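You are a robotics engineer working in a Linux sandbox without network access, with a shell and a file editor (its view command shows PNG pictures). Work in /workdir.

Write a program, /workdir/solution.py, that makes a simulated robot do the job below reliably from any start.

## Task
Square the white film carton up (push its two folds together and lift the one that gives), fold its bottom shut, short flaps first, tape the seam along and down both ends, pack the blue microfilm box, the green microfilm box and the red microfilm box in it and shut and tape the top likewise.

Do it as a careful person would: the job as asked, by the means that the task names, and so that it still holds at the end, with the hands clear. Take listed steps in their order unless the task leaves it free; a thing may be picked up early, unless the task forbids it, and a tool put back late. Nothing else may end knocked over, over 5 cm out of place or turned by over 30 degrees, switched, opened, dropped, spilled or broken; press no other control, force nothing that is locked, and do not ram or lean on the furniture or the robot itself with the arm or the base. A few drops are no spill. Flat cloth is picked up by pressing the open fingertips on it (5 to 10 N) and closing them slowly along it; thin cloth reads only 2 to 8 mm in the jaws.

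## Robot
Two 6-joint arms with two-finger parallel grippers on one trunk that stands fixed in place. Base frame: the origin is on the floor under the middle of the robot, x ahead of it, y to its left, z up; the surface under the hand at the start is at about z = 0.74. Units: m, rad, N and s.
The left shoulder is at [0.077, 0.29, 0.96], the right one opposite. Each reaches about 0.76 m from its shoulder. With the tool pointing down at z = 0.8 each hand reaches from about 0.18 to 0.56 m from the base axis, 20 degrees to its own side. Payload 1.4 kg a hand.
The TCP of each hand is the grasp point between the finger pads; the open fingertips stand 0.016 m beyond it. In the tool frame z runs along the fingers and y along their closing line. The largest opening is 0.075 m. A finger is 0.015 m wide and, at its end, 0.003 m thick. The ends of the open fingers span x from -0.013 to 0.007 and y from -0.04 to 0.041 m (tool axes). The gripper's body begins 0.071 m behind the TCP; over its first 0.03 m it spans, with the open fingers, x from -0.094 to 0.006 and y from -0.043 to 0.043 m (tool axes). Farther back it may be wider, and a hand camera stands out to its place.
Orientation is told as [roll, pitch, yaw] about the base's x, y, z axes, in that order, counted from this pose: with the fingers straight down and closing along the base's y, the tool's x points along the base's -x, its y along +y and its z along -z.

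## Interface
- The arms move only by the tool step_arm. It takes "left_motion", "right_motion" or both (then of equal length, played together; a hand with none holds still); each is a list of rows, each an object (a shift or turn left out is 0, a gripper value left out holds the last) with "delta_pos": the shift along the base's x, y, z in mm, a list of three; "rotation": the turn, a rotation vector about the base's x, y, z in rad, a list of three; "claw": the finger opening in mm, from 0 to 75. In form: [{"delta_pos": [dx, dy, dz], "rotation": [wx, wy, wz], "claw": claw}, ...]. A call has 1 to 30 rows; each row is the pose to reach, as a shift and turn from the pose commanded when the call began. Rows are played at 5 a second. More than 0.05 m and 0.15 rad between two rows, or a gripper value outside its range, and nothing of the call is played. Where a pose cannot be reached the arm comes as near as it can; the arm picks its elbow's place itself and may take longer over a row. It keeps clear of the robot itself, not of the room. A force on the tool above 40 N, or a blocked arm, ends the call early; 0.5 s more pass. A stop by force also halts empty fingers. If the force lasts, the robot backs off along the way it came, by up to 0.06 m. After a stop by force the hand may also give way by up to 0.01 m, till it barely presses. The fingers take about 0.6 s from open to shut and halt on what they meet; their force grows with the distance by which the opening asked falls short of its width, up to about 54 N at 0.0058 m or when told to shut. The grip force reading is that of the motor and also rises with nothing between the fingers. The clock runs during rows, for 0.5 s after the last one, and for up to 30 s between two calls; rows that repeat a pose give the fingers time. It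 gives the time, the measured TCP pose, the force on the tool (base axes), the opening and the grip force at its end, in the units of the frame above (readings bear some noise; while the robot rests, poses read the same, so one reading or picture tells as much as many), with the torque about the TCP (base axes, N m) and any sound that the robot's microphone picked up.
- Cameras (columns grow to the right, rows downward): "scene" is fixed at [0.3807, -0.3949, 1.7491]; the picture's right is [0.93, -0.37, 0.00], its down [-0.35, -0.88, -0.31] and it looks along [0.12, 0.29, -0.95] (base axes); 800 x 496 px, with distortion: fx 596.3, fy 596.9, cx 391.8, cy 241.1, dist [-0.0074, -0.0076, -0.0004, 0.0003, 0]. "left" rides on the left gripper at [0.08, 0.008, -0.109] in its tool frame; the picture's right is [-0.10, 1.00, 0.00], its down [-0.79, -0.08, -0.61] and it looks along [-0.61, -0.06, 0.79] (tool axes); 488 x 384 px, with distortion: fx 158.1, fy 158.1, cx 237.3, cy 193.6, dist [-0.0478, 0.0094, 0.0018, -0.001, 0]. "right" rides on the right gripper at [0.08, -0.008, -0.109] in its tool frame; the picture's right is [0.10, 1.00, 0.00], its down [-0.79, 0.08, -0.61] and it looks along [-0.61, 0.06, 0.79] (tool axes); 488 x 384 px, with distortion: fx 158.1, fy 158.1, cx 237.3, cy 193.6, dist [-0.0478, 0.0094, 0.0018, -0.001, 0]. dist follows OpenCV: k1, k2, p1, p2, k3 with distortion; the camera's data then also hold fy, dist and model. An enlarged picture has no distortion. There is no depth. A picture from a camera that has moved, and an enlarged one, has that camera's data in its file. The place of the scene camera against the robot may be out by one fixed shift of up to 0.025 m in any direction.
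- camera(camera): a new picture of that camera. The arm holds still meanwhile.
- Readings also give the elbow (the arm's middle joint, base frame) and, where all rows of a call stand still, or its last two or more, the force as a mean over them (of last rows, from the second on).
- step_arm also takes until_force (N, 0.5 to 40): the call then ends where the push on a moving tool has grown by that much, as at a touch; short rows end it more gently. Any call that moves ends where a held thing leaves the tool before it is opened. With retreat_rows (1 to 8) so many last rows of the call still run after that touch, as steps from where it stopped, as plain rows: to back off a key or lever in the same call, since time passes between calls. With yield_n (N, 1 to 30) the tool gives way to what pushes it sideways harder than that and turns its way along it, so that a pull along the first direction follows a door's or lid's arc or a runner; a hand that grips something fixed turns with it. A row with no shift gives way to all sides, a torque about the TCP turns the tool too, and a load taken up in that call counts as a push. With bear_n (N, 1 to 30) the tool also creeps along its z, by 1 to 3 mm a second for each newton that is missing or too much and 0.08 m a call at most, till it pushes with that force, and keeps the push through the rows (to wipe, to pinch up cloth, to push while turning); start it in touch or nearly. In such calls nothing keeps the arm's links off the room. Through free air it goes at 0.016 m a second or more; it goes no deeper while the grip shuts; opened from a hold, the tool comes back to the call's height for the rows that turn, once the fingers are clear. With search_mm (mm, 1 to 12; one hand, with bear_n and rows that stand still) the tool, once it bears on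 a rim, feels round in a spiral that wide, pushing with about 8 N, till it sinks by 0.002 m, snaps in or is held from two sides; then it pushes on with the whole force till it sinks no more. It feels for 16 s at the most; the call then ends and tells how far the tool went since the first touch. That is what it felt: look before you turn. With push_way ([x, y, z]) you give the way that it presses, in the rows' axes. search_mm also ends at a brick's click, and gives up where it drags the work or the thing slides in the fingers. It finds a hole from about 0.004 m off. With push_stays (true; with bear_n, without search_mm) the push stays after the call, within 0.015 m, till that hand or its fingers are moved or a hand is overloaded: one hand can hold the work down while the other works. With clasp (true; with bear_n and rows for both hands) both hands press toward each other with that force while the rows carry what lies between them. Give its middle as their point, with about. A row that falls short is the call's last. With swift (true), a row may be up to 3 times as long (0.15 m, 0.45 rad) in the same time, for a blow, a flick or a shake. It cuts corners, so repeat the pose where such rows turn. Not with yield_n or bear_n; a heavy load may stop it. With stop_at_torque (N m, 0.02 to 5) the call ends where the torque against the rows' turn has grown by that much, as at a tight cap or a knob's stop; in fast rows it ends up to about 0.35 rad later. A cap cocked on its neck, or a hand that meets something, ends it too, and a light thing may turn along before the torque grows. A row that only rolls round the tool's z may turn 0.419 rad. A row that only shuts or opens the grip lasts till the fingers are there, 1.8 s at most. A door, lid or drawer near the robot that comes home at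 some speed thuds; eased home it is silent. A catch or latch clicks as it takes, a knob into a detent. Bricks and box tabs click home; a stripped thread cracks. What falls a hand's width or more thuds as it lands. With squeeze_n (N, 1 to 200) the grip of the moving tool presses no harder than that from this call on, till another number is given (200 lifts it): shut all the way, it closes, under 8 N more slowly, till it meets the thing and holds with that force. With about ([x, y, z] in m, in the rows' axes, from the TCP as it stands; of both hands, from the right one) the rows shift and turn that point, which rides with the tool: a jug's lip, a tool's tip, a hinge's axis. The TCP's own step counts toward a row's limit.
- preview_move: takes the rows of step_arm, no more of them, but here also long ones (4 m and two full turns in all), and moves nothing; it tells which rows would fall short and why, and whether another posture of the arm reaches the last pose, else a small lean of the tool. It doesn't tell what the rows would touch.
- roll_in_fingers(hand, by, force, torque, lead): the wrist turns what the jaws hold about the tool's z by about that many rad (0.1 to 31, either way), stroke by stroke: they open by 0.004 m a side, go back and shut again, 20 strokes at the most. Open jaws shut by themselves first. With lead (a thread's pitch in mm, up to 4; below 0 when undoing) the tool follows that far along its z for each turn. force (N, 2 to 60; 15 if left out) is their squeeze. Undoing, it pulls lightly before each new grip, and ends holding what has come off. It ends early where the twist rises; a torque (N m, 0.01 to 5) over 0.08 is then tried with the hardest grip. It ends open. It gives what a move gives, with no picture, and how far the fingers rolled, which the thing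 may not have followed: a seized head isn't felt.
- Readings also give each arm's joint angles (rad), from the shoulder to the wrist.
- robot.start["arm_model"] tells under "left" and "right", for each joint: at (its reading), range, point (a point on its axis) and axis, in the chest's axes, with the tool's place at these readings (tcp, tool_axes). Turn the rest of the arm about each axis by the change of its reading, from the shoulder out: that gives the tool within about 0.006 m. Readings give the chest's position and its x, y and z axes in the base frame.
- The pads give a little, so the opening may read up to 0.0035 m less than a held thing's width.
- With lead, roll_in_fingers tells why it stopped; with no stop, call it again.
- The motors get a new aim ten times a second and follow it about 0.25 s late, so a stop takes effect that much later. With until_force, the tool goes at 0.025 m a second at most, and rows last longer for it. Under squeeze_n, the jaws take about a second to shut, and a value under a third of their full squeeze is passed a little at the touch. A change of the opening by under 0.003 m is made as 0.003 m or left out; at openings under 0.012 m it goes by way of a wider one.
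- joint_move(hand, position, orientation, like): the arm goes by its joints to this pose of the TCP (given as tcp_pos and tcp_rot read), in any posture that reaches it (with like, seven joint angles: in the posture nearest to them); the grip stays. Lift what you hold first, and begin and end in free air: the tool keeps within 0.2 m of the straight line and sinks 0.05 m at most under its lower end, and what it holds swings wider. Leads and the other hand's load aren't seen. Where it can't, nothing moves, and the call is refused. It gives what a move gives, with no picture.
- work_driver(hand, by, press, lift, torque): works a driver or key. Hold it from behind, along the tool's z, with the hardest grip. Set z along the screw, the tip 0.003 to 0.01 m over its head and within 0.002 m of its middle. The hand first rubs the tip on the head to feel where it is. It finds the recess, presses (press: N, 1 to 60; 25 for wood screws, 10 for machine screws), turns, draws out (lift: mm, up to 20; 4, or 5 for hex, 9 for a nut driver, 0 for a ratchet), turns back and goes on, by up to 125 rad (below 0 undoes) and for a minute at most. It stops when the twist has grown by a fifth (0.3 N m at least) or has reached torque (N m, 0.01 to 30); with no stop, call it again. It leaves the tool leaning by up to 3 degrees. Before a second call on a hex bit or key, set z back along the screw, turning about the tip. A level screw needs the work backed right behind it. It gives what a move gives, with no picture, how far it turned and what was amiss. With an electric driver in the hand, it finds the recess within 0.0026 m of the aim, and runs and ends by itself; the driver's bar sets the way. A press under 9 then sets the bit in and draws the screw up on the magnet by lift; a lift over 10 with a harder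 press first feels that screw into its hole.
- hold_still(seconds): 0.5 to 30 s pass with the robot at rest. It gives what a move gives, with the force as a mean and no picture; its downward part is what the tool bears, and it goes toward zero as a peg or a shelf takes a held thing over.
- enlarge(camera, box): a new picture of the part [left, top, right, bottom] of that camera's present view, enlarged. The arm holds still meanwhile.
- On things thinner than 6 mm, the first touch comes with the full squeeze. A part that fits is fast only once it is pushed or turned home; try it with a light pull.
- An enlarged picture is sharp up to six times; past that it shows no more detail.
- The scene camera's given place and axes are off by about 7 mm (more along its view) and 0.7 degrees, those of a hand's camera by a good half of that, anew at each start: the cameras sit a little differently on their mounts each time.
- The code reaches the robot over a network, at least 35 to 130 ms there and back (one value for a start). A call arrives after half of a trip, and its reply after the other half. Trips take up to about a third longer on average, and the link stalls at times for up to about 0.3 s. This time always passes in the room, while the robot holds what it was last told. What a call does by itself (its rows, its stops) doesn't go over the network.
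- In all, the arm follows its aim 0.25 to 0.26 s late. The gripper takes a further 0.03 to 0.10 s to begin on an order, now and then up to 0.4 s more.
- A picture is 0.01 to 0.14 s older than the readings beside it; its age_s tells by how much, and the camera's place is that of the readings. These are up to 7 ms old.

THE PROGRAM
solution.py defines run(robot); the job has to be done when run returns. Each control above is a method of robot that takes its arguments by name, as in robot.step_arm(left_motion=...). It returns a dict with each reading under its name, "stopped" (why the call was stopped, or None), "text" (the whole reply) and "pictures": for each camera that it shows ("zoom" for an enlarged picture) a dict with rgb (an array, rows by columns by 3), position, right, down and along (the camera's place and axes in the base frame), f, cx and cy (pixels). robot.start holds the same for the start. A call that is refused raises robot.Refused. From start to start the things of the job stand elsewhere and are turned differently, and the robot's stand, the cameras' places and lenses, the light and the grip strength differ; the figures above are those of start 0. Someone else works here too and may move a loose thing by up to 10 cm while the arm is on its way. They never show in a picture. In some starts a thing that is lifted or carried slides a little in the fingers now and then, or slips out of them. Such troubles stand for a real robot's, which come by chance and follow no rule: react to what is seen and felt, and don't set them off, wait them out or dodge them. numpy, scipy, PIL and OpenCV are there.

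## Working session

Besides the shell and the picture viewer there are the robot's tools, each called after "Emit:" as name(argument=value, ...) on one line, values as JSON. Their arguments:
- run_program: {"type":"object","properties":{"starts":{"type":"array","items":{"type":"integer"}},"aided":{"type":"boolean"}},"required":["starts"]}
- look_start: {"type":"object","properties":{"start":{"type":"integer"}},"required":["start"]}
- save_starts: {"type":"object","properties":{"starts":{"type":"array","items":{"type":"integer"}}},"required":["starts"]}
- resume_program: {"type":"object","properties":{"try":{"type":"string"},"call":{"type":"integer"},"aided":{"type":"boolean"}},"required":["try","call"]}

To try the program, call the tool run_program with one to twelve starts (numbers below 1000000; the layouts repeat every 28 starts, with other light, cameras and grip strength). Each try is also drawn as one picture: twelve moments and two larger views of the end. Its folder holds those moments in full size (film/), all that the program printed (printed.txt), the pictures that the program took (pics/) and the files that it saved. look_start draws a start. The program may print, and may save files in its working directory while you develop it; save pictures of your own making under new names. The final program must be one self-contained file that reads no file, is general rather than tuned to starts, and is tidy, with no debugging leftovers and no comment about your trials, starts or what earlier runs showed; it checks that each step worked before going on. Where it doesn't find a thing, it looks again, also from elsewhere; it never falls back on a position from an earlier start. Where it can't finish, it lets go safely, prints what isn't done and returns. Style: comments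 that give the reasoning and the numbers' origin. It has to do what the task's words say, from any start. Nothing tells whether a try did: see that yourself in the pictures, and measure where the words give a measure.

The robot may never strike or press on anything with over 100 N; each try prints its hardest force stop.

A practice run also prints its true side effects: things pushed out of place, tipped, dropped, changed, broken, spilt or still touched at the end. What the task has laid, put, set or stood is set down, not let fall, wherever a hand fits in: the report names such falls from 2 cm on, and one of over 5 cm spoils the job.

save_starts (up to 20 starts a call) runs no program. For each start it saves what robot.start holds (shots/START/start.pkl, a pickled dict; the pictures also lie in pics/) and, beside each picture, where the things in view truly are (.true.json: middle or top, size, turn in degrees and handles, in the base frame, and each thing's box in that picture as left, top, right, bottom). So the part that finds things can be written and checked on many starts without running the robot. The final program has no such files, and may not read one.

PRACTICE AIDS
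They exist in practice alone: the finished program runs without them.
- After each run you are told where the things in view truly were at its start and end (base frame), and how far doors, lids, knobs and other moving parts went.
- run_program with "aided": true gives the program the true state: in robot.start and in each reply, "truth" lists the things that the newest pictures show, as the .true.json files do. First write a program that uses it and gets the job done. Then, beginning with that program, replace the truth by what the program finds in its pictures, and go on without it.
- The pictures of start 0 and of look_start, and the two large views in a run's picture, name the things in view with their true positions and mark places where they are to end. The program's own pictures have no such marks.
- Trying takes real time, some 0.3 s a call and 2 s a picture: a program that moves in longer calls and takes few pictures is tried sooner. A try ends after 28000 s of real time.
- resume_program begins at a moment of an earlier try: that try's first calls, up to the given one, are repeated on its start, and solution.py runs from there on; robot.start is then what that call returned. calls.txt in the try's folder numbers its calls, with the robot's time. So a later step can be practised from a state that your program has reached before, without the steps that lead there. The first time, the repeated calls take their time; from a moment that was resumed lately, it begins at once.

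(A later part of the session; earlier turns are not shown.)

```bash
cd /workdir && cat p/10_arm.py p/40_eyes.py
```

```text
# ---------------------------------------------------------------- the arms

JOINTS = [0, 1, 3, 4, 5, 6]                # of the seven readings the third is a fixed dummy
STIFFNESS = np.array([300, 350, 350, 17, 13.5, 11.5])     # N m / rad: joint torque over lag, as read


class Arm:
    """Kinematics from robot.start: a yaw joint, three parallel pitch joints, a wrist yaw and a roll."""

    def __init__(self, start, hand):
        model = start["arm_model"][hand]
        chest = pose(start["chest position"], np.array(start["chest axes"]).T)
        self.at = np.array(model["at"])[JOINTS]
        self.axis = np.array([unit(chest[:3, :3] @ model["axis"][i]) for i in JOINTS])
        self.point = app(chest, np.array(model["point"])[JOINTS])
        self.lo, self.hi = np.array(model["range"])[JOINTS].T
        tool = np.array(model["tool_axes"])
        self.tool = chest @ pose(model["tcp"], axes(tool[2], tool[0]))
        # The last two axes meet in the wrist point, which is fixed in the tool and lies in the arm's plane.
        self.point[4] += self.axis[4] * np.dot(self.point[5] - self.point[4], self.axis[4])
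        self.wrist = app(inv(self.tool), self.point[4])
        self.heading = math.atan2(*(self.point[3] - self.point[0])[1::-1])
        plane = (self.point - self.point[0]) @ rot(EZ, self.heading)
        self.shoulder = plane[1, [0, 2]]
        links = np.diff(plane[1:5, [0, 2]], axis=0)
        self.length, self.slope = np.hypot(*links.T), np.arctan2(links[:, 1], links[:, 0])
        self.sense = -np.sign(self.axis[1:4] @ rot(EZ, self.heading)[:, 1])

    def chain(self, q):
        """The tool's pose, and the joints' places and axes."""
        T, points, directions = np.eye(4), [], []
        for axis, point, turn in zip(self.axis, self.point, q - self.at):
            points.append(T[:3, :3] @ point + T[:3, 3])
            directions.append(T[:3, :3] @ axis)
            R = cv2.Rodrigues(axis * turn)[0]
            T = T @ pose(point - R @ point, R)
        return T @ self.tool, np.array(points), np.array(directions)

    def fk(self, q):
        return self.chain(q)[0]

    def ik(self, T, margin=0.02):
        """The joint angles for a tool pose, or None if any comes nearer to its stop than margin."""
        wrist = app(T, self.wrist) - self.point[0]
        heading = math.atan2(wrist[1], wrist[0])
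        along = T[:3, 2] @ rot(EZ, heading)
        pitch = math.atan2(along[2], along[0])
        r = math.hypot(wrist[0], wrist[1]) - self.shoulder[0] - self.length[2] * math.cos(pitch)
        h = wrist[2] - self.shoulder[1] - self.length[2] * math.sin(pitch)
        a, b = self.length[:2]
        cosine = (r * r + h * h - a * a - b * b) / (2 * a * b)
        if abs(cosine) > 0.985:            # a straight elbow has no stiffness along the arm to plan on
            return None
        bend = math.acos(cosine)
        upper = math.atan2(h, r) + math.atan2(b * math.sin(bend), a + b * cosine)
        change = wrap(np.array([upper, upper - bend, pitch]) - self.slope)
        q = self.at.copy()
        q[0] += wrap(heading - self.heading) * np.sign(self.axis[0, 2])
        q[1:4] += self.sense * wrap(np.diff(change, prepend=0.0))
        if np.any(q[:4] < self.lo[:4] + margin) or np.any(q[:4] > self.hi[:4] - margin):
            return None
        # What is left of the orientation is a turn about the fifth axis and then one about the sixth.
        rest = self.tool[:3, :3] @ self.fk(q)[:3, :3].T @ T[:3, :3] @ self.tool[:3, :3].T
        five, six = self.axis[4:]
        turn = math.atan2(np.dot(np.cross(six, rest @ six), five), np.dot(six, rest @ six))
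        rest = rot(five, -turn) @ rest
        q[4] += turn
        q[5] = wrap(q[5] + math.atan2(np.dot(np.cross(five, rest @ five), six), np.dot(five, rest @ five)))
        return q if np.all(q > self.lo + margin) and np.all(q < self.hi - margin) else None

    def slack(self, T):
        """How far the joint nearest to its stop is from it at this pose."""
        q = self.ik(T, 0.0)
        return -1.0 if q is None else np.minimum(q - self.lo, self.hi - q).min()

    def against(self, T, loads):
        """The pose to ask for so that the tool comes to rest at T under these loads, each a point of the
        tool and the force on it. The joints give like springs, so this also sets the force of a push."""
        q = self.ik(T, -1.0)
        if q is None:
            raise Failed("a pose is out of reach")
        _, points, directions = self.chain(q)
        torque = sum((np.cross(app(T, at) - points, force) * directions).sum(1) for at, force in loads)
        return self.fk(q - torque / STIFFNESS)

    def balls(self, q, on_tool):
        """The arm and what rides on its tool, as rows of x, y, z, radius. The forearm does not start at
        the elbow's axis but from a housing 0.06 m out from it; the fifth joint's motor stands out, too."""
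        T, joint, directions = self.chain(q)
        line = joint[3] - joint[2]
        corner = joint[2] + 0.057 * line - 0.23 * self.sense[1] * np.cross(line, directions[2])
        motor = unit(np.cross(directions[3], joint[4] - joint[3])) * self.sense[2]
        links = [np.c_[np.linspace(a, b, n), np.full(n, radius)] for a, b, n, radius in (
            (joint[4], joint[4] + 0.07 * motor, 3, 0.033), (joint[3], joint[4], 3, 0.04),
            (corner, joint[3], 8, 0.04), (joint[1], joint[2], 7, 0.045))]
        return np.vstack([np.c_[app(T, on_tool[:, :3]), on_tool[:, 3]]] + links)


def gripper_balls(opening):
    """The gripper in its own frame, as the hand and scene cameras show it: wedge-shaped fingers, flat on
    the +x side and slanted on the other, then the rail, the motor, the wrist and the camera on its stalk."""
    balls = []
    for z in (0.016, 0.006, -0.005, -0.018, -0.032, -0.046, -0.06):
        slant = np.interp(-z, [-0.016, 0.03, 0.06], [-0.006, -0.045, -0.095])
        thick = np.interp(-z, [-0.016, 0.009, 0.065], [0.003, 0.007, 0.026])
        for x in np.linspace(slant, 0.007, int((0.007 - slant) / 0.022) + 2):
            balls += [(x, s * (opening / 2 + t), z, 0.0) for s in (-1, 1) for t in (0.0, thick)]
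    balls += [(x, y, -0.081, 0.012) for x in np.linspace(-0.085, -0.005, 5) for y in np.linspace(-0.033, 0.033, 4)]
    balls += [(-0.044, 0, z, 0.032) for z in (-0.11, -0.135, -0.167)]
    balls += [(x, 0, -0.122, 0.01) for x in (0.0, 0.02, 0.04, 0.06)] + [(0.087, 0, -0.12, 0.02)]
    return np.array(balls)


class Room:
    """Obstacles as boxes, each a pose and its half sizes."""

    def __init__(self, boxes):
        self.names = list(boxes)
        self.R = np.array([T[:3, :3] for T, _ in boxes.values()])
        self.middle = np.array([T[:3, 3] for T, _ in boxes.values()])
        self.half = np.array([half for _, half in boxes.values()], float)

    def gaps(self, balls):
        """How far each box is from the nearest ball."""
        d = np.abs((balls[None, :, :3] - self.middle[:, None]) @ self.R) - self.half[:, None]
        return (np.linalg.norm(np.maximum(d, 0), axis=2) + np.minimum(d.max(2), 0) - balls[:, 3]).min(1)


def ball_gap(a, b):
    return (np.linalg.norm(a[:, None, :3] - b[None, :, :3], axis=2) - a[:, 3:] - b[:, 3]).min()


def find_way(start, goal, free, lo, hi):
    """Joint angles leading from start to goal through free postures: straight if that is free, else by
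    two trees grown toward each other (RRT-connect), and then with its corners cut."""
    def clear(a, b):
        n = int(np.abs(b - a).max() / 0.04) + 1
        order = sorted(range(1, n + 1), key=lambda i: -(i & -i))      # coarse to fine, to fail early
        return all(free(a + (b - a) * i / n) for i in order)

    def grow(tree, target):
        i = int(np.argmin(np.linalg.norm(np.array([path[-1] for path in tree]) - target, axis=1)))
        step = target - tree[i][-1]
        q = tree[i][-1] + step * min(1.0, 0.35 / max(np.abs(step).max(), 1e-9))
        if not clear(tree[i][-1], q):
            return None
        tree.append(tree[i] + [q])
        return q

    if clear(start, goal):
        return [start, goal]
    dice = np.random.default_rng(0)
    trees = [[start]], [[goal]]
    for k in range(1500):
        one, other = trees[k % 2], trees[1 - k % 2]
        around = start + (goal - start) * dice.random()
        q = grow(one, np.clip(around + dice.normal(0, 0.4 + k / 600, 6), lo, hi))
        met = q
        while met is not None:
            met = grow(other, q)
            if met is not None and np.allclose(met, q):
                way = trees[0][-1] + trees[1][-1][-2::-1]
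                for _ in range(40):
                    i, j = sorted(dice.integers(0, len(way), 2))
                    if j > i + 1 and clear(way[i], way[j]):
                        way = way[:i + 1] + way[j:]
                return way
    return None




# ---------------------------------------------------------------- finding things

LABEL = block(pose(EZ * BOX[2]), (0.042, 0.0135, 0))
GUN_PARTS = [drum(ROLL, ROLL_R, 0.024), block(*HANDLE)]
LEAFLET = {"sheet": (pose([-0.02, 0, 0.1325], rot(EY, rad(30))), (0.002, 0.21, 0.153)),
           "foot": (pose([0, 0, 0.001]), (0.0965, 0.21, 0.001))}
WORK_AREA = np.array([(x, y, TABLE + 0.03) for x in np.linspace(0.25, 0.65, 5) for y in np.linspace(-0.5, 0.35, 8)])
LEAFLET_PARTS = [block(*plate) for plate in LEAFLET.values()]


def carton_parts(carton):
    return [block(*plate) for plate in carton.plates().values()]


def turned(x, y, z, count, period):
    return [flat_pose(x, y, period * k / count, z) for k in range(count)]


def spot_box(view, colour, level=TABLE):
    """The pose of the upright box of this colour, or None. It has a white label on its top and on each
    large face. Glare can take the colour out of the top, so the labels count most."""
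    def labels(T):
        facing = np.sign(np.dot(view.T[:3, 3] - T[:3, 3], T[:3, 1]))
        return [app(T, LABEL), block(T @ pose([0, facing * BOX[1], 0.008]), (0.041, 0, 0.026))]

    own, white = view.colour[colour], view.colour["white"]
    _, numbers, stats, _ = cv2.connectedComponentsWithStats(white.astype(np.uint8), connectivity=4)
    best, found = 0.25, None
    for patch in patches(grown(grown(own, 4), -4), 40)[:3]:
        spots = [view.on_level(patch.mean(0), level + height)[:2] for height in (BOX[2], 2 * BOX[2])]
        if not (0.1 < spots[0][0] < 0.9 and -0.3 < spots[0][1] < 0.8):      # farther right lies the red gun
            continue
        # A label is white amid the colour, or a small patch of white beside it; carton and floor are large.
        guesses = [T for spot in spots for T in turned(*spot, level + BOX[2], 6, np.pi)]
        hull, size = view.fill(patch), view.area(block(guesses[0], BOX))
        label = white & (hull | (stats[numbers, cv2.CC_STAT_AREA] < size) & grown(hull, int(size ** 0.5 / 2)))
        body = (1.5 * own - 0.5 * view.colour["table"] - 0.3 * white).astype(np.float32)
        T = fit_pose(view, [(body, placed([block(np.eye(4), BOX)])),
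                            (np.where(label, 1.5, -1.0).astype(np.float32) - body, labels)], guesses, 4)
        top, whole = view.cover([app(T, LABEL)]), view.cover([block(T, BOX)])
        if top.sum() > 50 and grown(whole, 3)[patch[:, 1], patch[:, 0]].mean() > 0.7:
            quality = white[top].mean() - white[grown(top, 3) & ~grown(top, 1)].mean()
            quality *= min(1.0, own[whole].mean() / 0.15)
            if quality > best:
                best, found = quality, T
    return found


def spot_gun(view):
    """The pose of the tape gun lying on its side, by its orange roll and red handle, or None."""
    votes = view.votes(["orange", "red"])
    best, found = 0.3, None
    for patch in patches(grown((votes > 0) & view.colour["orange"], 2), 300)[:3]:
        hub = view.on_level(cv2.convexHull(patch)[:, 0], TABLE + 0.04).mean(0)
        guesses = [T @ pose(-ROLL) for T in turned(*hub[:2], TABLE + GUN_HALF[2], 16, 2 * np.pi)]
        T = fit_pose(view, [(votes, placed(GUN_PARTS[:1])), (2 * votes, placed(GUN_PARTS[1:]))], guesses, 4)
        quality = min(view.total(votes, [part]) / view.area(part) for part in (app(T, p) for p in GUN_PARTS))
        if quality > best:
            best, found = quality, T
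    return found


def spot(view, name, near=None):
    """The pose of a loose thing, or None. A box is the same turned round, so it is told as near to `near`."""
    if name == "gun":
        return spot_gun(view)
    T = spot_box(view, name)
    if T is not None and near is not None and np.dot(T[:3, 0], near[:3, 0]) < 0:
        return T @ flat_pose(0, 0, np.pi)
    return T


def sight_gaps(eye, points, balls):
    """By how much the line of sight from each point to the eye passes the nearest ball."""
    way = (eye - points) / np.linalg.norm(eye - points, axis=1, keepdims=True)
    d = balls[None, :, :3] - points[:, None]
    along = np.maximum((d * way[:, None]).sum(2, keepdims=True), 0)
    return (np.linalg.norm(d - along * way[:, None], axis=2) - balls[:, 3]).min(1)


class Eyes(Hands):
    """Where the things are, and the looking that keeps this up to date."""

    def __init__(self, robot):
        super().__init__(robot)
        self.eye = np.array(robot.start["pictures"]["scene"]["position"])
        self.fix = np.eye(4)               # from the scene camera's given pose to its true one
        self.front = self.left_edge = 0.38     # till measured: what the table covers in any case
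        self.carton = self.leaflet = None
        self.loose = {}                    # poses of the gun and of the boxes, by colour, while on the table

    def things(self):
        """Everything known to be on the table, as boxes."""
        things = {"%s %d" % (name, i): (T @ at, half) for name, T in self.loose.items()
                  for i, (at, half) in enumerate(KINDS[name].blocks)}
        if self.leaflet is not None:
            things.update({"leaflet " + name: (self.leaflet @ T, half) for name, (T, half) in LEAFLET.items()})
        if self.carton is not None:
            things.update({"carton " + name: plate for name, plate in self.carton.plates().items()})
        return things

    def obstacles(self):
        fixed = {"table": (pose([0.7, 0, TABLE - 0.05]), (0.54, 1, 0.05)),
                 "stand": (pose([0, 0, TABLE - 0.05]), (0.2, 0.7, 0.05)),
                 "shoulders": (pose([0, 0, 0.8]), (0.145, 0.7, 0.045)),      # as far as the robot keeps clear of them
                 "trunk": (pose([-0.1, 0, 1.0]), (0.1, 0.1, 0.8))}
        if self.carton is None:            # nothing is located yet: keep above the boxes' height and near
            fixed["unknown"] = (pose([0.7, 0, TABLE]), (0.54, 1, 2 * BOX[2] + 0.005))
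            fixed["beyond"] = (pose([0.85, 0, TABLE]), (0.25, 1, 0.3))
        return {**fixed, **self.things()}

    def arm_balls(self):
        return np.vstack([self.arm[h].balls(self.joints(h), self.shape(h)) for h in HANDS])

    def view(self, camera="scene"):
        picture = self.robot.camera(camera=camera)["pictures"][camera]
        return View(picture, self.fix if camera == "scene" else np.eye(4), self.bare)

    def bare(self, view):
        on_table = (view.x > self.front + 0.02) & (view.x < 0.85) & (view.y < self.left_edge - 0.02) & (view.y > -0.7)
        return on_table & ~view.cover([block(*box) for box in self.things().values()])

    def carton_votes(self, view):
        """Votes for card, leaving out the arms and the other things. The arms' white covers are wider than
        the balls that stand for them, so white near an arm doesn't count."""
        others = view.cover([block(*box) for name, box in self.things().items() if not name.startswith("carton")])
        arms = self.arm_balls()
        return view.votes(["white", "orange"], grown(others, 3) | view.cover_balls(arms, 0.008), grown(others, 12)
                          | view.cover_balls(arms[arms[:, 3] >= 0.04], 0.04) | view.cover_balls(arms, 0.018))

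    def step_aside(self, points=WORK_AREA, hands=HANDS):
        """Swing each of these arms to where it hides the fewest of the points from the scene camera."""
        for hand in hands:
            def hiding(q):
                return (sight_gaps(self.eye, points, self.arm[hand].balls(q, self.shape(hand))) < 0.025).mean()

            places = [pose(self.arm[hand].point[0] * [1, 1, 0], rot(EZ, SIDE[hand] * rad(heading)))
                      @ pose([0.22, 0, 1.02], DOWN) for heading in (45, 70, 100)]
            shares = [hiding(self.arm[hand].ik(T)) for T in places]
            if hiding(self.joints(hand)) > min(shares) + 0.05:
                self.travel(hand, places[int(np.argmin(shares))])

    def calibrate(self):
        """Correct the scene camera's pose by showing it the fingertips over the places of the work."""
        self.step_aside()
        empty = self.view()
        plain = cv2.blur((empty.colour["table"] | empty.colour["white"] & empty.open).astype(np.float32), (51, 51))
        body = gripper_balls(0.0)
        points, pixels = [], []
        for hand, across in (("left", (0.28, 0.12, -0.04)), ("right", (-0.06, -0.2, -0.34))):
            for y in across:
                # Of the places about there, take one with a plain background, and turn the tips into view.
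                places = np.array([(x, y + dy, 0.88) for x in (0.44, 0.4, 0.36) for dy in (0, -0.04, 0.04)])
                u, v = np.clip(empty.px(places), 0, np.array(empty.shape[::-1]) - 1).astype(int).T
                place = places[np.argmax(np.minimum(plain[v, u], 0.97))]
                poses = [tip_pose(place, axes(rot(EZ, rad(heading)) @ rot(EY, rad(45)) @ EX, EZ) @ rot(EZ, rad(roll)))
                         for heading in range(-90, 91, 30) for roll in (0, -90, 90)]
                poses = [T for T in poses if self.clearance(hand, [T], body, self.room(), 0.1) > 0.015]
                if not poses:
                    continue
                self.travel(hand, max(poses, key=lambda T: sight_gaps(self.eye, place[None], self.arm[hand].balls(
                    self.arm[hand].ik(T), body[body[:, 2] < -0.05]))[0]), 0.0)
                self.wait(0.5)
                pixel = find_tips(self.view(), empty, self.at(hand))
                if pixel is not None:
                    points.append(app(self.at(hand), TIP))
                    pixels.append(pixel)
            self.step_aside(hands=[hand])
        if len(points) < 2:
            raise Failed("the scene camera does not show the fingertips")
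        self.fix = camera_fix(empty, np.array(points), np.array(pixels))

    def read_table(self, view):
        """The table's edges, the flat carton and the leaflet: the near and the far one of two pale patches."""
        outline = view.on_level(view.outline, TABLE)
        self.front, self.left_edge = min(outline[:, 0].min(), 0.38), max(outline[:, 1].max(), 0.38)
        votes = self.carton_votes(view)
        pale = [view.on_level(patch, TABLE)[:, :2] for patch in patches(grown(grown(votes > 0, 2), -7), 2500)]
        pale.sort(key=lambda patch: patch[:, 0].mean())
        if not pale:
            raise Failed("the carton is not in view")
        if len(pale) > 1:
            far = np.vstack(pale[1:])
            guesses = [flat_pose(far[:, 0].min() + 0.1, np.median(far[:, 1]) + dy, 0, TABLE) for dy in (-0.08, 0, 0.08)]
            near = view.cover([np.c_[pale[0], np.full(len(pale[0]), TABLE)]])
            self.leaflet = fit_pose(view, [(votes * ~grown(near, 10), placed(LEAFLET_PARTS))], guesses)
        # Flat, the carton reaches from its lower long wall to the right, so its middle lies WIDE to that side.
        middle, (width, height), angle = cv2.minAreaRect(pale[0].astype(np.float32))
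        yaw = wrap(rad(angle + 90 * (width > height)), np.pi)
        self.carton = Carton(flat_pose(*middle, yaw, TABLE) @ pose(EY * WIDE), square=FLAT)

    def fit_carton(self, view, shapes, wide=False):
        """Of these cartons, the one that fits the picture best when shifted and turned on the table."""
        votes = self.carton_votes(view)
        fitted = []
        for carton in shapes:
            parts = carton_parts(replace(carton, place=np.eye(4)))
            guesses = [carton.place @ flat_pose(0, 0, turn) for turn in ((0, -0.3, 0.3) if wide else (0,))]
            fitted.append(replace(carton, place=fit_pose(view, [(votes, placed(parts))], guesses)))
        best = max(fitted, key=lambda carton: view.total(votes, carton_parts(carton)))
        return best, view.match(votes, carton_parts(best))

    def find_carton(self, *shapes, hands=HANDS):
        """Take a clear look at the carton, which has its known shape or one of those given."""
        shapes = shapes or [self.carton]
        for points in (np.vstack(carton_parts(shapes[0])), WORK_AREA):
            self.step_aside(points, hands)
            view = self.view()
            carton, (borne_out, gainsaid) = self.fit_carton(view, shapes, True)
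            log("    carton", xy_yaw(carton.place), carton.square, carton.standing, round(borne_out, 2), round(gainsaid, 2))  #D
            if borne_out > 0.3 and gainsaid < 0.25:
                self.carton = carton
                return view
        raise Failed("the carton is not seen as it should be")

    def check_carton(self):
        """With the hands about to touch it, make sure that nobody has moved the carton meanwhile."""
        view = self.view()
        votes, fitted = self.carton_votes(view), self.fit_carton(view, [self.carton])[0]
        gain = view.total(votes, carton_parts(fitted)) - view.total(votes, carton_parts(self.carton))
        shift, turn = apart(fitted.place, self.carton.place)
        log("    check", round(shift, 3), round(turn, 3), round(gain))  #D
        if (shift > 0.012 or turn > rad(4)) and gain > 600:      # pixels: 0.17 m of outline, 10 mm out
            raise Failed("the carton has moved")

    def find(self, name):
        """Look for a loose thing: a box with the scene camera first, then from above with a hand's. The
        gun lies where the scene picture ends."""
        hand = KINDS[name].hand
        self.loose.pop(name, None)
        for place in KINDS[name].lookouts:
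            if place is None:
                self.step_aside()
            else:
                R = rot(EZ, SIDE[hand] * rad(20)) @ rot(EY, -rad(15)) @ axes(-EZ, -SIDE[hand] * EY)
                self.travel(hand, pose(place, R), JAWS_OPEN)
            T = spot(self.view(hand if place else "scene"), name)
            if T is not None:
                self.loose[name] = T
                return
        raise Failed("the %s is not to be seen" % KINDS[name].title)

    def check_boxes(self, view):
        """Follow boxes that have been moved: those where the table now shows in their place."""
        for colour in COLOURS:
            if colour in self.loose:
                inside = grown(view.cover([block(self.loose[colour], BOX)]), -3)
                if (view.colour["table"] & inside).sum() > 0.3 * inside.sum():
                    self.find(colour)
```

```bash
cd /workdir && cat p/35_view.py; cat lg.sh ed.py; ls runs | tail -5; cat runs/080*/log.txt | cut -c1-220 | tail -70
```

```text
# ---------------------------------------------------------------- pictures

CORNERS = np.array([(x, y, z) for x in (-1, 1) for y in (-1, 1) for z in (-1, 1)], float)


def block(T, half):
    return app(T, CORNERS * half)


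def drum(middle, radius, half):
    return np.array([middle + radius * rot(EZ, a)[:, 0] + z * EZ
                     for a in np.arange(20) * np.pi / 10 for z in (-half, half)])


def placed(parts):
    return lambda T: [app(T, part) for part in parts]


def grown(mask, pixels):
    """A mask made larger by so many pixels, or smaller if below zero."""
    disc = cv2.getStructuringElement(cv2.MORPH_ELLIPSE, (2 * abs(pixels) + 1,) * 2)
    return (cv2.dilate if pixels > 0 else cv2.erode)(mask.astype(np.uint8), disc) > 0


def patches(mask, least):
    """The pixels of each connected patch of at least that many, the largest first."""
    _, labels, stats, _ = cv2.connectedComponentsWithStats(mask.astype(np.uint8))
    area = stats[1:, cv2.CC_STAT_AREA]
    return [np.argwhere(labels == i + 1)[:, ::-1] for i in np.argsort(-area) if area[i] >= least]


class View:
    """A picture freed of its distortion and sorted into colours.

    Colours are told by two log ratios, blue to red and green to both, which shade does not change. They
    are counted from the table's, which takes out the camera's cast. On that scale card and labels lie at
    (-0.45, 0), the boxes at (0.6, 0), (-0.2, 0.5) and (-1.6, -0.5), and tape at (-1.65, 0.1); the limits
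    below lie about halfway between."""

    def __init__(self, picture, fix, bare):
        """bare(view) gives pixels that should mostly show the bare table."""
        self.K = np.array([[picture["f"], 0, picture["cx"]], [0, picture.get("fy", picture["f"]), picture["cy"]],
                           [0, 0, 1]])
        self.T = fix @ pose(picture["position"], axes(picture["along"], picture["right"]))
        rgb = cv2.undistort(picture["rgb"], self.K, np.array(picture.get("dist", np.zeros(5)), float))
        rgb = cv2.GaussianBlur(rgb.astype(np.float32), (0, 0), 0.7)
        self.light = rgb.max(2)
        self.shape = self.light.shape
        self.x, self.y, _ = self.on_level(np.dstack(np.indices(self.shape)[::-1]), TABLE).transpose(2, 0, 1)
        red, green, blue = np.log(rgb + 6).transpose(2, 0, 1)
        values = np.dstack([blue - red, green - (red + blue) / 2, self.light])
        sample = values[bare(self) & (self.light > 50)]
        if len(sample) < 300:
            raise Failed("the table is not in view")
        sample = sample[np.abs(sample[:, 0] - np.percentile(sample[:, 0], 75)) < 0.2]      # the bluer part
        u, v, light = (values - np.median(sample, 0) * [1, 1, 0]).transpose(2, 0, 1)
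        light /= np.median(sample[:, 2])
        lit, plain = light > 0.22, np.abs(v) < 0.14
        self.blueness = u
        self.colour = {"table": lit & plain & (u > -0.23) & (u < 0.3),
                       "white": (light > 0.42) & plain & (u < -0.23) & (u > -0.9),
                       "blue": lit & plain & (u > 0.36),
                       "green": lit & (v > 0.24) & (u > -0.8),
                       "red": lit & (v < -0.22) & (u < -0.7),
                       "orange": lit & (v > -0.2) & (u < -1.0)}
        # The floor is as pale as card and the furniture as brown as tape, so only the table's outline counts.
        near = (self.x > 0.1) & (self.x < 1.2) & (np.abs(self.y) < 1.1)
        found = patches(grown(self.colour["table"] & near, -2), 100)
        if not found:
            raise Failed("the table is not in view")
        self.outline = cv2.convexHull(np.vstack([p for p in found if len(p) > len(found[0]) / 30]))[:, 0]
        self.open = self.fill(self.outline)

    def fill(self, pixels):
        return cv2.fillConvexPoly(np.zeros(self.shape, np.uint8), cv2.convexHull(pixels), 1) > 0

    def px(self, points):
        c = (np.asarray(points, float) - self.T[:3, 3]) @ self.T[:3, :3]
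        return c[..., :2] / np.maximum(c[..., 2:], 0.01) * self.K[[0, 1], [0, 1]] + self.K[:2, 2]

    def on_level(self, pixels, z):
        """Where the rays through these pixels come down to the height z."""
        flat = (np.asarray(pixels, float) - self.K[:2, 2]) / self.K[[0, 1], [0, 1]]
        rays = flat @ self.T[:3, :2].T + self.T[:3, 2]
        return self.T[:3, 3] + rays * (z - self.T[2, 3]) / np.minimum(rays[..., 2:], -1e-3)

    def cover(self, parts):
        """The pixels that these convex parts fill."""
        mask = np.zeros(self.shape, np.uint8)
        for part in parts:
            corners = np.rint(16 * np.clip(self.px(part), -2000, 2000)).astype(np.int32)
            cv2.fillConvexPoly(mask, cv2.convexHull(corners), 1, shift=4)
        return mask.view(bool)

    def cover_balls(self, balls, extra):
        mask = np.zeros(self.shape, np.uint8)
        depth = (balls[:, :3] - self.T[:3, 3]) @ self.T[:3, 2]
        for (u, v), radius, d in zip(self.px(balls[:, :3]), balls[:, 3], depth):
            if d > 0.05:
                cv2.circle(mask, (int(u), int(v)), int((radius + extra) * self.K[0, 0] / d), 1, -1)
        return mask.view(bool)

    def votes(self, wanted, hidden=False, doubtful=False):
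        """+1 where a pixel speaks for a thing of the wanted colours, -1 where the table shows, else 0."""
        plus = np.any([self.colour[name] for name in wanted], axis=0) & self.open & np.logical_not(doubtful)
        return (plus.astype(np.float32) - self.colour["table"]) * np.logical_not(hidden)

    def total(self, votes, parts):
        corners = [np.clip(self.px(part), -2000, 2000) for part in parts]
        every = np.vstack(corners)
        low = np.maximum(every.min(0), 0).astype(int)
        high = np.maximum(every.max(0) + 2, 0).astype(int)
        votes = votes[low[1]:high[1], low[0]:high[0]]
        if not votes.size:
            return 0.0
        mask = np.zeros(votes.shape, np.uint8)
        for c in corners:
            cv2.fillConvexPoly(mask, cv2.convexHull(np.rint(16 * (c - low)).astype(np.int32)), 1, shift=4)
        return cv2.mean(votes, mask)[0] * cv2.countNonZero(mask)

    def area(self, part):
        return cv2.contourArea(cv2.convexHull(self.px(part).astype(np.float32))) + 1

    def match(self, votes, parts):
        """Shares of the parts' outline where the picture bears it out, and where it speaks against it."""
        inside = self.cover(parts)
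        width = max(2, int(math.sqrt(inside.sum()) / 30))
        rim, ring = grown(inside, -width) & ~grown(inside, -2 * width), grown(inside, 2 * width) & ~grown(inside, width)
        if rim.sum() < 20 or ring.sum() < 20:
            return 0.0, 1.0
        return (min((votes[rim] > 0).mean(), (votes[ring] < 0).mean()),
                (votes[rim] < 0).mean() + (votes[ring] > 0).mean())


def climb(score, start, steps, rounds=5):
    """The best score near start and where it is, in steps that are halved from round to round. Each step
    from start costs a few pixels' worth, so that what the picture can't tell stays as it was."""
    start, steps = np.array(start, float), np.array(steps, float)
    best, value = start, score(start)
    moves = [s * e for e in np.diag(steps) for s in (-1, 1)]
    moves += [a + b for a in moves[:2] for b in moves[2:4]]
    for halving in range(rounds):
        better = True
        while better:
            better = False
            for move in moves:
                trial = best + move / 2 ** halving
                result = score(trial) - 3 * np.linalg.norm((trial - start) / steps)
                if result > value:
                    best, value, better = trial, result, True
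    return value, best


def xy_yaw(T):
    return np.array([T[0, 3], T[1, 3], yaw_of(T)])


def fit_pose(view, terms, guesses, rounds=5):
    """The pose on a level, starting from each of the guesses, at which the parts of all terms (pairs of
    votes and a function giving the parts for a pose) gather the most votes."""
    z = guesses[0][2, 3]

    def score(p):
        T = flat_pose(*p, z)
        return sum(view.total(votes, parts(T)) for votes, parts in terms)

    rough = max((climb(score, xy_yaw(T), (0.016, 0.016, 0.16), 2) for T in guesses), key=lambda r: r[0])[1]
    return flat_pose(*climb(score, rough, (0.008, 0.008, 0.08), rounds)[1], z)


def find_tips(view, empty, T):
    """The pixel at which the shut fingertips of a tool, read to be at T, truly show; None if unsure.
    Fingers are what is no longer blue over the table, or far darker than any shadow over card."""
    wedge = app(T, [(x, s * half, z) for z, slant, half in ((0.016, -0.0035, 0.002), (0, -0.019, 0.004))
                    for x in (slant, 0.007) for s in (-1, 1)])
    tip = view.px(app(T, TIP))
    along = unit(tip - view.px(T[:3, 3]))
    mm = view.K[0, 0] / np.linalg.norm(app(T, TIP) - view.T[:3, 3]) / 1000

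    def end(pixels):
        reach = pixels @ along
        middle = pixels[reach > reach.max() - 5 * mm].mean(0)
        return middle + along * (reach.max() - middle @ along)

    blue, card = grown(empty.colour["table"], -1), empty.colour["white"] & empty.open
    fingers = blue & (view.blueness < empty.blueness - 0.12) | card & (view.light < 0.62 * empty.light)
    # The camera may be out by 25 + 7 mm, and by 0.7 degrees at a metre.
    near = cv2.circle(np.zeros(view.shape, np.uint8), tip.astype(int), int(75 * mm), 1, -1) > 0
    found = patches(grown(grown(fingers & near, 1), -1), 150 * mm * mm)
    if not found:
        return None
    point = end(found[0])
    ahead = cv2.circle(np.zeros(view.shape, np.uint8), point.astype(int), int(8 * mm), 1, -1) > 0
    if (near & (blue | card))[ahead].mean() < 0.9:
        return None
    return tip + point - end(np.argwhere(view.cover([wedge]))[:, ::-1]) + 0.5 * along


def camera_fix(view, points, pixels):
    """The shift and turn of a camera that best explains these sightings. The spreads are the maker's for
    the camera (15 mm, 0.7 degrees) and 3 mm for where the fingertips truly are."""
    eye = view.T[:3, 3]

    def fix(p):
        R = cv2.Rodrigues(p[3:])[0]
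        return pose(eye + p[:3] - R @ eye, R)

    def misfit(p):
        scale = np.linalg.norm(points - eye, axis=1, keepdims=True) / view.K[0, 0]
        errors = (view.px(app(inv(fix(p)), points)) - pixels) * scale
        return np.r_[errors.ravel() / 0.003, p[:3] / 0.015, p[3:] / rad(0.5)]

    return fix(least_squares(misfit, np.zeros(6), x_scale=0.01, loss="soft_l1", f_scale=2.0).x)
# usage: lg.sh [run-prefix] [from-pattern]
if [ -z "$1" ]; then p=$(ls -d /workdir/runs/* | tail -1 | cut -d_ -f1); else p=/workdir/runs/$1; fi
for d in $p*; do echo "##### $(basename $d)"; if [ -n "$2" ]; then sed -n "/$2/,\$p" $d/log.txt; else cat $d/log.txt; fi | grep -v '^  File\|^    [a-z]*\.[a-z_]*(\|\^\^\|~~\|Traceback\|^    raise\|^    ok = \|^$' | cut -c1-260; done
def sub(f,a,b):
    import glob
    f=glob.glob('/workdir/p/%s*'%f)[0] if len(f)==2 else f
    s=open(f).read(); assert a in s,(f,a); open(f,'w').write(s.replace(a,b))
def between(f,a,b,new):
    import glob
    f=glob.glob('/workdir/p/%s*'%f)[0] if len(f)==2 else f
    s=open(f).read(); i=s.index(a); j=s.index(b,i) if b else len(s); open(f,'w').write(s[:i]+new+s[j:])
076_start3
077_start3
078_start3
079_start3
080_start3
      469.0 heard: rip
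      roller [  -1. -122.  -19.] [  -2. -133.  -23.] rip 
      roller [  -2. -122.  -10.] [  -3. -133.  -14.]  
      471.7 heard: rip
      roller [  -2. -122.    2.] [  -4. -133.   -2.] rip gun true-read [  6.  -4. -13.] tilt 91 yaw 84.0 carton [7. 8. 0.] -89.0[90.3, 90.3]
      roller [ -3. -99.  29.] [  -4. -110.   25.]  
      roller [ -2. -98.  30.] [  -3. -108.   26.]  
      roller [ -1. -97.  26.] [  -2. -108.   22.]  
      roller [  3. -98.  25.] [   2. -108.   21.]  
      roller [   6. -100.   24.] [   5. -111.   20.]  
offset [ 1. 11.  8.]
      485.9 heard: rip
      roller [ -18. -113.    5.] [ -19. -124.   -3.] rip gun true-read [ 2. -7. -8.] tilt 87 yaw -99.0 carton [7. 8. 0.] -89.0[90.3, 90.3]
      roller [ -22. -112.    3.] [ -23. -123.   -5.]  
      roller [ -24. -110.    3.] [ -26. -121.   -5.]  
      roller [ -28. -109.    2.] [ -29. -120.   -6.]  
      roller [ -30. -107.    2.] [ -31. -118.   -6.]  
      roller [-20. -56.   2.] [-22. -67.  -6.]  gun true-read [ 3. -6. -9.] tilt 88 yaw -95.0 carton [10. 61.  0.] -93.0[90.0, 90.0]
      roller [-20. -46.   3.] [-21. -57.  -6.]  
      roller [-18. -37.   2.] [-20. -48.  -6.]  
      roller [-17. -26.   4.] [-18. -37.  -5.]  
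      roller [-17. -18.   5.] [-18. -28.  -3.]  
      roller [-15.  -8.   7.] [-16. -19.  -1.]  
      roller [-15.   2.   6.] [-16.  -9.  -2.]  
      roller [-13.  12.   7.] [-14.   2.  -1.]  
      roller [-13.  21.   7.] [-14.  11.  -2.]  
      roller [-12.  32.   7.] [-14.  21.  -2.]  
      roller [-13.  40.   7.] [-14.  30.  -1.]  
      roller [-12.  50.   8.] [-13.  39.  -0.]  
      roller [-9. 64. 11.] [-11.  53.   2.]  
      roller [-7. 72. 13.] [-8. 61.  4.]  
      roller [-6. 89. 12.] [-7. 78.  4.]  
      roller [ -1. 109.  13.] [-2. 98.  5.]  
      roller [  3. 122.   8.] [  2. 111.  -0.]  
      roller [  2. 127.   4.] [  1. 116.  -5.]  gun true-read [ 3. -1. -1.] tilt 91 yaw -86.0 carton [ 18. 203.   0.] -91.0[89.9, 89.9]
      roller [  2. 124.   3.] [  1. 113.  -6.]  
steadier [-0.028  0.072 -0.015]
      roller [  1. 160.   4.] [ -1. 149.  -4.]  gun true-read [ 4.  2. -1.] tilt 89 yaw -86.0 carton [ 18. 203.   0.] -91.0[89.9, 89.9]
      roller [  2. 159.   5.] [  1. 148.  -3.]  
      roller [  5. 156.   6.] [  4. 145.  -3.]  
      roller [  5. 151.   5.] [  4. 141.  -4.]  
      roller [  5. 147.   5.] [  4. 137.  -3.]  
      roller [  7. 145.   4.] [  6. 134.  -4.]  
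      roller [ 10. 143.   4.] [  9. 132.  -4.]  
offset [1. 7. 8.]
      roller [ -3. 139.   3.] [ -4. 132.  -6.]  
      roller [ -3. 139.   2.] [ -4. 132.  -6.]  
      roller [ -4. 139.   1.] [ -5. 132.  -7.]  
      roller [ -4. 139.   2.] [ -5. 132.  -6.]  
      roller [ -4. 139.   2.] [ -5. 132.  -6.]  
      roller [ -4. 139.   2.] [ -5. 133.  -6.]  
      roller [ -4. 139.  -0.] [ -5. 132.  -9.]  
      roller [ -4. 140.  -4.] [ -5. 133. -12.]  gun true-read [ 1.  5. 15.] tilt 94 yaw -88.0 carton [ 19. 200.   0.] -91.0[90.3, 90.3]
      roller [  5. 140.  -8.] [  3. 133. -17.]  
      566.0 heard: snap, rip
      roller [  5. 135.  -9.] [  4. 128. -17.] snap, rip 
      568.0 heard: rip
      roller [  2. 124.  -9.] [  1. 117. -18.] rip 
      roller [  1. 112.  -8.] [ -0. 105. -17.]  
      roller [  3. 121. -13.] [  2. 114. -21.]  gun true-read [-0.  2.  7.] tilt 87 yaw -87.0 carton [ 14. 181.   0.] -91.0[90.3, 90.3]
      roller [  0. 137. -18.] [ -1. 130. -27.]  
      roller [ -2. 150. -18.] [ -3. 143. -26.]  
      576.8 heard: rip
      roller [ -2. 166. -17.] [ -3. 159. -25.] rip 
      578.4 heard: rip
      roller [ -1. 184. -17.] [ -3. 177. -25.] rip 
      579.9 heard: rip
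      roller [ -2. 200. -16.] [ -3. 193. -24.] rip gun true-read [ 2. -1.  6.] tilt 87 yaw -89.0 carton [ 14. 201.   0.] -91.0[90.2, 90.3]
      596.5 heard: rip, snap
    carton [ 0.423  0.023 -0.068] 90.0 True 0.77 0.0
```

```bash
cd /workdir && cat runs/080*/log.txt | cut -c1-200 | head -40; ls runs/080*; cat runs/080*/printed.txt | tail; cat dev.py dry.py | head -150; ls d; ls
```

```text
    take gun [ 0.36  -0.66   0.611] [ 0.362 -0.672  0.615]
    width 0.0218
    check 0.0 0.0 0
      roller [134. -47.  -8.] [127. -47. -12.]  
      roller [132. -46.  -6.] [125. -46. -10.]  
      roller [129. -46.  -5.] [122. -46.  -9.]  
      roller [125. -45.  -4.] [118. -45.  -8.]  
      roller [121. -45.  -3.] [114. -45.  -7.]  
      roller [117. -44.  -3.] [110. -44.  -7.]  
offset [1. 0. 4.]
      roller [117. -47.  -8.] [116. -47. -12.]  gun true-read [  2.  -1. -10.] tilt 92 yaw -85.0 carton [7. 8. 0.] -89.0[90.3, 90.3]
      roller [141. -50.  -9.] [139. -50. -13.]  gun true-read [  2.  -2. -10.] tilt 91 yaw -86.0 carton [7. 8. 0.] -89.0[90.3, 90.3]
      roller [   0. -148.  -76.] [  -1. -148.  -80.]  
      roller [   1. -143.  -76.] [   0. -143.  -80.]  
      roller [  -0. -138.  -76.] [  -1. -138.  -80.]  
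      roller [  -0. -132.  -76.] [  -2. -132.  -80.]  
      roller [  -0. -127.  -76.] [  -2. -127.  -80.]  
      roller [   1. -126.  -79.] [   0. -126.  -83.]  
      roller [   3. -125.  -80.] [   2. -125.  -84.]  
offset [ 1. 11.  4.]
      roller [  -1. -123.  -78.] [  -2. -134.  -82.]  gun true-read [  6.  -3. -12.] tilt 92 yaw 83.0 carton [7. 8. 0.] -89.0[90.3, 90.3]
      roller [  -2. -123.  -70.] [  -4. -134.  -74.]  
      roller [  -3. -123.  -58.] [  -4. -134.  -62.]  
      roller [  -2. -123.  -48.] [  -4. -134.  -52.]  
      466.2 heard: rip
      roller [  -2. -122.  -39.] [  -3. -133.  -43.] rip 
      roller [  -2. -122.  -30.] [  -3. -133.  -34.]  
      469.0 heard: rip
      roller [  -1. -122.  -19.] [  -2. -133.  -23.] rip 
      roller [  -2. -122.  -10.] [  -3. -133.  -14.]  
      471.7 heard: rip
      roller [  -2. -122.    2.] [  -4. -133.   -2.] rip gun true-read [  6.  -4. -13.] tilt 91 yaw 84.0 carton [7. 8. 0.] -89.0[90.3, 90.3]
      roller [ -3. -99.  29.] [  -4. -110.   25.]  
      roller [ -2. -98.  30.] [  -3. -108.   26.]  
      roller [ -1. -97.  26.] [  -2. -108.   22.]  
      roller [  3. -98.  25.] [   2. -108.   21.]  
      roller [   6. -100.   24.] [   5. -111.   20.]  
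offset [ 1. 11.  8.]
      485.9 heard: rip
      roller [ -18. -113.    5.] [ -19. -124.   -3.] rip gun true-read [ 2. -7. -8.] tilt 87 yaw -99.0 carton [7. 8. 0.] -89.0[90.3, 90.3]
calls.pkl
calls.txt
film
film.png
log.txt
pics
printed.txt
solution.py
start.pk
import json,pickle,glob,os,sys,time,itertools
from PIL import Image
for f in sorted(glob.glob('/workdir/p/*.py')): exec(compile(open(f).read(),f,'exec'))
if os.path.exists('/workdir/v/a.jpg'): os.remove('/workdir/v/a.jpg')
np.set_printoptions(precision=3, suppress=True, linewidth=220)
def loadpic(path):
    path=path.replace('.png','')
    p=json.load(open(path+'.json')); p['rgb']=np.array(Image.open(path+'.png').convert('RGB')); return p
def start(s): return pickle.load(open(f'/workdir/shots/{s}/start.pkl','rb'))
def last(n=0): return sorted(glob.glob('/workdir/runs/*'),key=os.path.getmtime)[-1-n]
def mont(ims,out,cols=3,w=None,labels=None):
    ims=[np.array(Image.open(i).convert('RGB')) if isinstance(i,str) else i for i in ims]
    w=w or ims[0].shape[1]
    ims=[cv2.resize(i,(w,int(i.shape[0]*w/i.shape[1])),interpolation=cv2.INTER_AREA if w<i.shape[1] else cv2.INTER_CUBIC) for i in ims]
    h=max(i.shape[0] for i in ims); R=(len(ims)+cols-1)//cols
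    W=np.zeros((R*h,cols*w,3),np.uint8)
    for k,i in enumerate(ims):
        if i.ndim==2: i=np.dstack([i]*3)
        i=i.copy()
        if labels: cv2.putText(i,str(labels[k]),(3,14),0,0.5,(255,255,0),1)
        W[k//cols*h:k//cols*h+i.shape[0],k%cols*w:k%cols*w+w]=i
    Image.fromarray(W).save('/workdir/v/'+out,quality=90)
S6=start(6); A={h:Arm(S6,h) for h in HANDS}
def calls(d):
    """all logged calls of a run folder, pictures lazily attached as ['file']"""
    f=open(d+'/calls.pkl','rb'); L=[]
    try:
        while 1: L.append(pickle.load(f))
    except Exception: pass
    F=sorted([p for p in glob.glob(d+'/pics/*.png') if int(os.path.basename(p).split('_')[0])],key=lambda p:int(os.path.basename(p).split('_')[0]))
    C=[c for c in L if c['name'] in ('camera','enlarge')]
    for c,p in zip(C[::-1],F[::-1]): c['file']=p
    T={}; R={}
    for c in L:
        R={**R,**c['reply']}; c['reply']={**R,'truth':c['reply'].get('truth',[])}
        T=dict(T); T.update({t['name'].replace('white film ',''):t for t in c['reply'].get('truth',[])}); c['truth']=T
    return L
def tool(r,h): return pose(r[h+'_tcp_pos'],Rotation.from_euler('xyz',r[h+'_tcp_rot']).as_matrix()@DOWN)
def undist(p): return cv2.undistort(p['rgb'],np.array([[p['f'],0,p['cx']],[0,p.get('fy',p['f']),p['cy']],[0,0,1]]),np.array(p.get('dist',np.zeros(5)),float))
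def draw(im,v,parts,col=(255,255,0),k=1):
    for q in parts: cv2.polylines(im,[cv2.convexHull(np.int32(16*((np.clip(v.px(q),-2000,2000)+0.5)*k-0.5)))],True,col,1,cv2.LINE_AA,4)
    return im
PAL={'table':(60,110,160),'white':(255,255,255),'blue':(0,0,255),'green':(0,255,0),'red':(255,0,0),'orange':(255,160,0)}
def classes(v):
    im=np.zeros(v.shape+(3,),np.uint8)
    for n,c in PAL.items(): im[v.colour[n]]=c
    im[~v.open]//=2
    return im
def log(*a): print(*a)
def job_at(c,s=6):
    class R: pass
    r=R(); r.start=start(s); b=Job(r); b.reply=c['reply']
    for k,v in pickle.loads(c['belief']).items(): setattr(b,k,Carton(**v[1]) if isinstance(v,tuple) and len(v)==2 and isinstance(v[0],str) and v[0]=='Carton' else v)
    return b
def rundir(r): return sorted(glob.glob('/workdir/runs/%s*'%r))[0]
def pics(r,tag=''): return [c for c in calls(rundir(r)) if 'file' in c and tag in c['tag']]
def overlay(c):
    b=job_at(c); p=loadpic(c['file']); v=View(p,b.fix if 'scene' in c['file'] else np.eye(4),b.bare); im=undist(p)
    if b.carton is not None: draw(im,v,carton_parts(b.carton),(255,0,0))
    return im
# kinematic dry run with perfect perception: reach, clearance and planning for given layouts
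exec(open('dev.py').read())
VERB=os.environ.get('V')
def log(*a):
    if VERB: print(*a)
class Refused(Exception): pass
class Fake:
    Refused=Refused
    def __init__(s,st):
        s.start=st; s.r={k:v for k,v in st.items() if k not in('pictures',)}; s.r.update(stopped=None,text=''); s.cmd={h:tool(st,h) for h in HANDS}; s.t=0; s.reset()
    def reset(s): s.m={h:(99,None) for h in HANDS}; s.g={}; s.aa=9
    def dev_gun(s,*a): pass
    def camera(s,**k): pass
    def hold_still(s,seconds): s.t+=seconds; return s.r
    def step_arm(s,**k):
        j=s.job; room=j.room(); M={h:k[h+'_motion'] for h in HANDS if h+'_motion' in k}; base=dict(s.cmd); s.r=dict(s.r)
        for i in range(len(next(iter(M.values())))):
            s.t+=0.2
            for h,rows in M.items():
                w=rows[i]; T=pose(base[h][:3,3]+np.array(w['delta_pos'])/1e3,cv2.Rodrigues(np.array(w['rotation']))[0]@base[h][:3,:3])
                d,a=apart(T,s.cmd[h]); assert d<0.05 and a<0.15,(d,a)
                s.cmd[h]=T; q=A[h].ik(T,-0.5)
                if q is None: raise Failed('unreachable %s %s'%(h,T[:3,3]))
                mm=np.minimum(q-A[h].lo,A[h].hi-q); s.m[h]=min(s.m[h],(round(np.degrees(mm.min())),int(mm.argmin())+1))
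                if 'claw' in w: s.r[h+'_width']=max(w['claw']/1e3,getattr(j,'_w',0) if 'squeeze_n' in k else 0)
                s.r[h+'_tcp_pos']=T[:3,3]; s.r[h+'_tcp_rot']=Rotation.from_matrix(T[:3,:3]@DOWN).as_euler('xyz'); s.r[h+'_joint angles']=np.insert(q,2,0)
                B=A[h].balls(q,gripper_balls(s.r[h+'_width'])); n=len(gripper_balls(0))
                keep=np.r_[gripper_balls(0)[:,2]<-0.06,np.ones(len(B)-n,bool)]
                for nme,g in zip(room.names,room.gaps(B[keep])): key=h[0]+':'+nme.split()[0]; s.g[key]=min(s.g.get(key,9),g)
            Bs=[A[h].balls(np.array(s.r[h+'_joint angles'])[JOINTS],gripper_balls(0.02)) for h in HANDS]; s.aa=min(s.aa,ball_gap(*Bs))
        s.t+=0.5; s.r['heard']='rip'; return s.r
class Dry(Job):
    def view(s,camera='scene'): return s
    def calibrate(s): pass
    def find_carton(s,*shapes,hands=HANDS):
        if shapes: s.carton=shapes[0]
        s.step_aside(np.vstack(carton_parts(s.carton)),hands)
    def check_carton(s): pass
    def check_boxes(s,v): pass
    def survey(s): s.step_aside()
    def take(s,name,choose): s._w=KINDS[name].width; Job.take(s,name,choose); s._w=0
    def catch_up(s,e): pass
    def grip_flaps(s,*h): s.go(claw=dict.fromkeys(h,0.003))
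    def pushing(s,hand,T,*a):
        P=Job.pushing(s,hand,T,*a); s.__dict__.setdefault('_c',[]).append((P,T)); s._c=s._c[-60:]; return P
    def at(s,hand):
        X=Job.at(s,hand)
        for P,T in s.__dict__.get('_c',[])[::-1]:
            if np.allclose(P,X,atol=1e-6): return T
        return X
    def check_tape(s): pass
    def measure_gun(s,*a): return 0.0
def spot(view,name,near=None): return near
LAY=pickle.load(open('layouts.pkl','rb'))
def dry(n,first=0,last=99,quiet=False):
    L=LAY[n]; r=Fake(start(n)); j=Dry(r); r.job=j; j.front,j.left_edge=float(os.environ.get('E',L['front'])),L['left']; j.leaflet=L['leaflet']; j.carton=Carton(L['carton'],square=FLAT); j.loose=dict(L['loose'])
    for k,(name,step) in enumerate(j.steps()):
        if k>last: break
        r.reset(); t=time.time(); err=''
        try: step()
        except Failed as e: err='FAILED '+str(e)
        g={k:round(v*1e3) for k,v in r.g.items() if v<0.012}
        if k>=first and (not quiet or err or g or min(m[0] for m in r.m.values())<3): print(n,k,name[:22],'t=%.0f cpu=%.1f'%(r.t,time.time()-t),*[r.m[h] for h in HANDS],'arms %.0f'%(r.aa*1e3),g,err)
        if err: return j
    return j
if __name__=='__main__':
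    for n in sys.argv[1].split(',') if sys.argv[1]!='all' else sorted(LAY): dry(int(n),*map(int,sys.argv[2:]))
base.py
c1.py
c2.py
cl.py
fr.py
pv.py
run.py
spy.py
tp.py
__pycache__
d
dev.py
dry.py
e1.py
ed.py
lay.py
lay0.py
layouts.pkl
layouts0.pkl
lg.sh
mk.py
old
ov.py
p
pics
runs
sh.py
shots
solution.py
src
start0
t1.py
t10.py
t11.py
t2.py
t3.py
t4.py
t5.py
t6.py
t7.py
t9.py
tr.py
v
```

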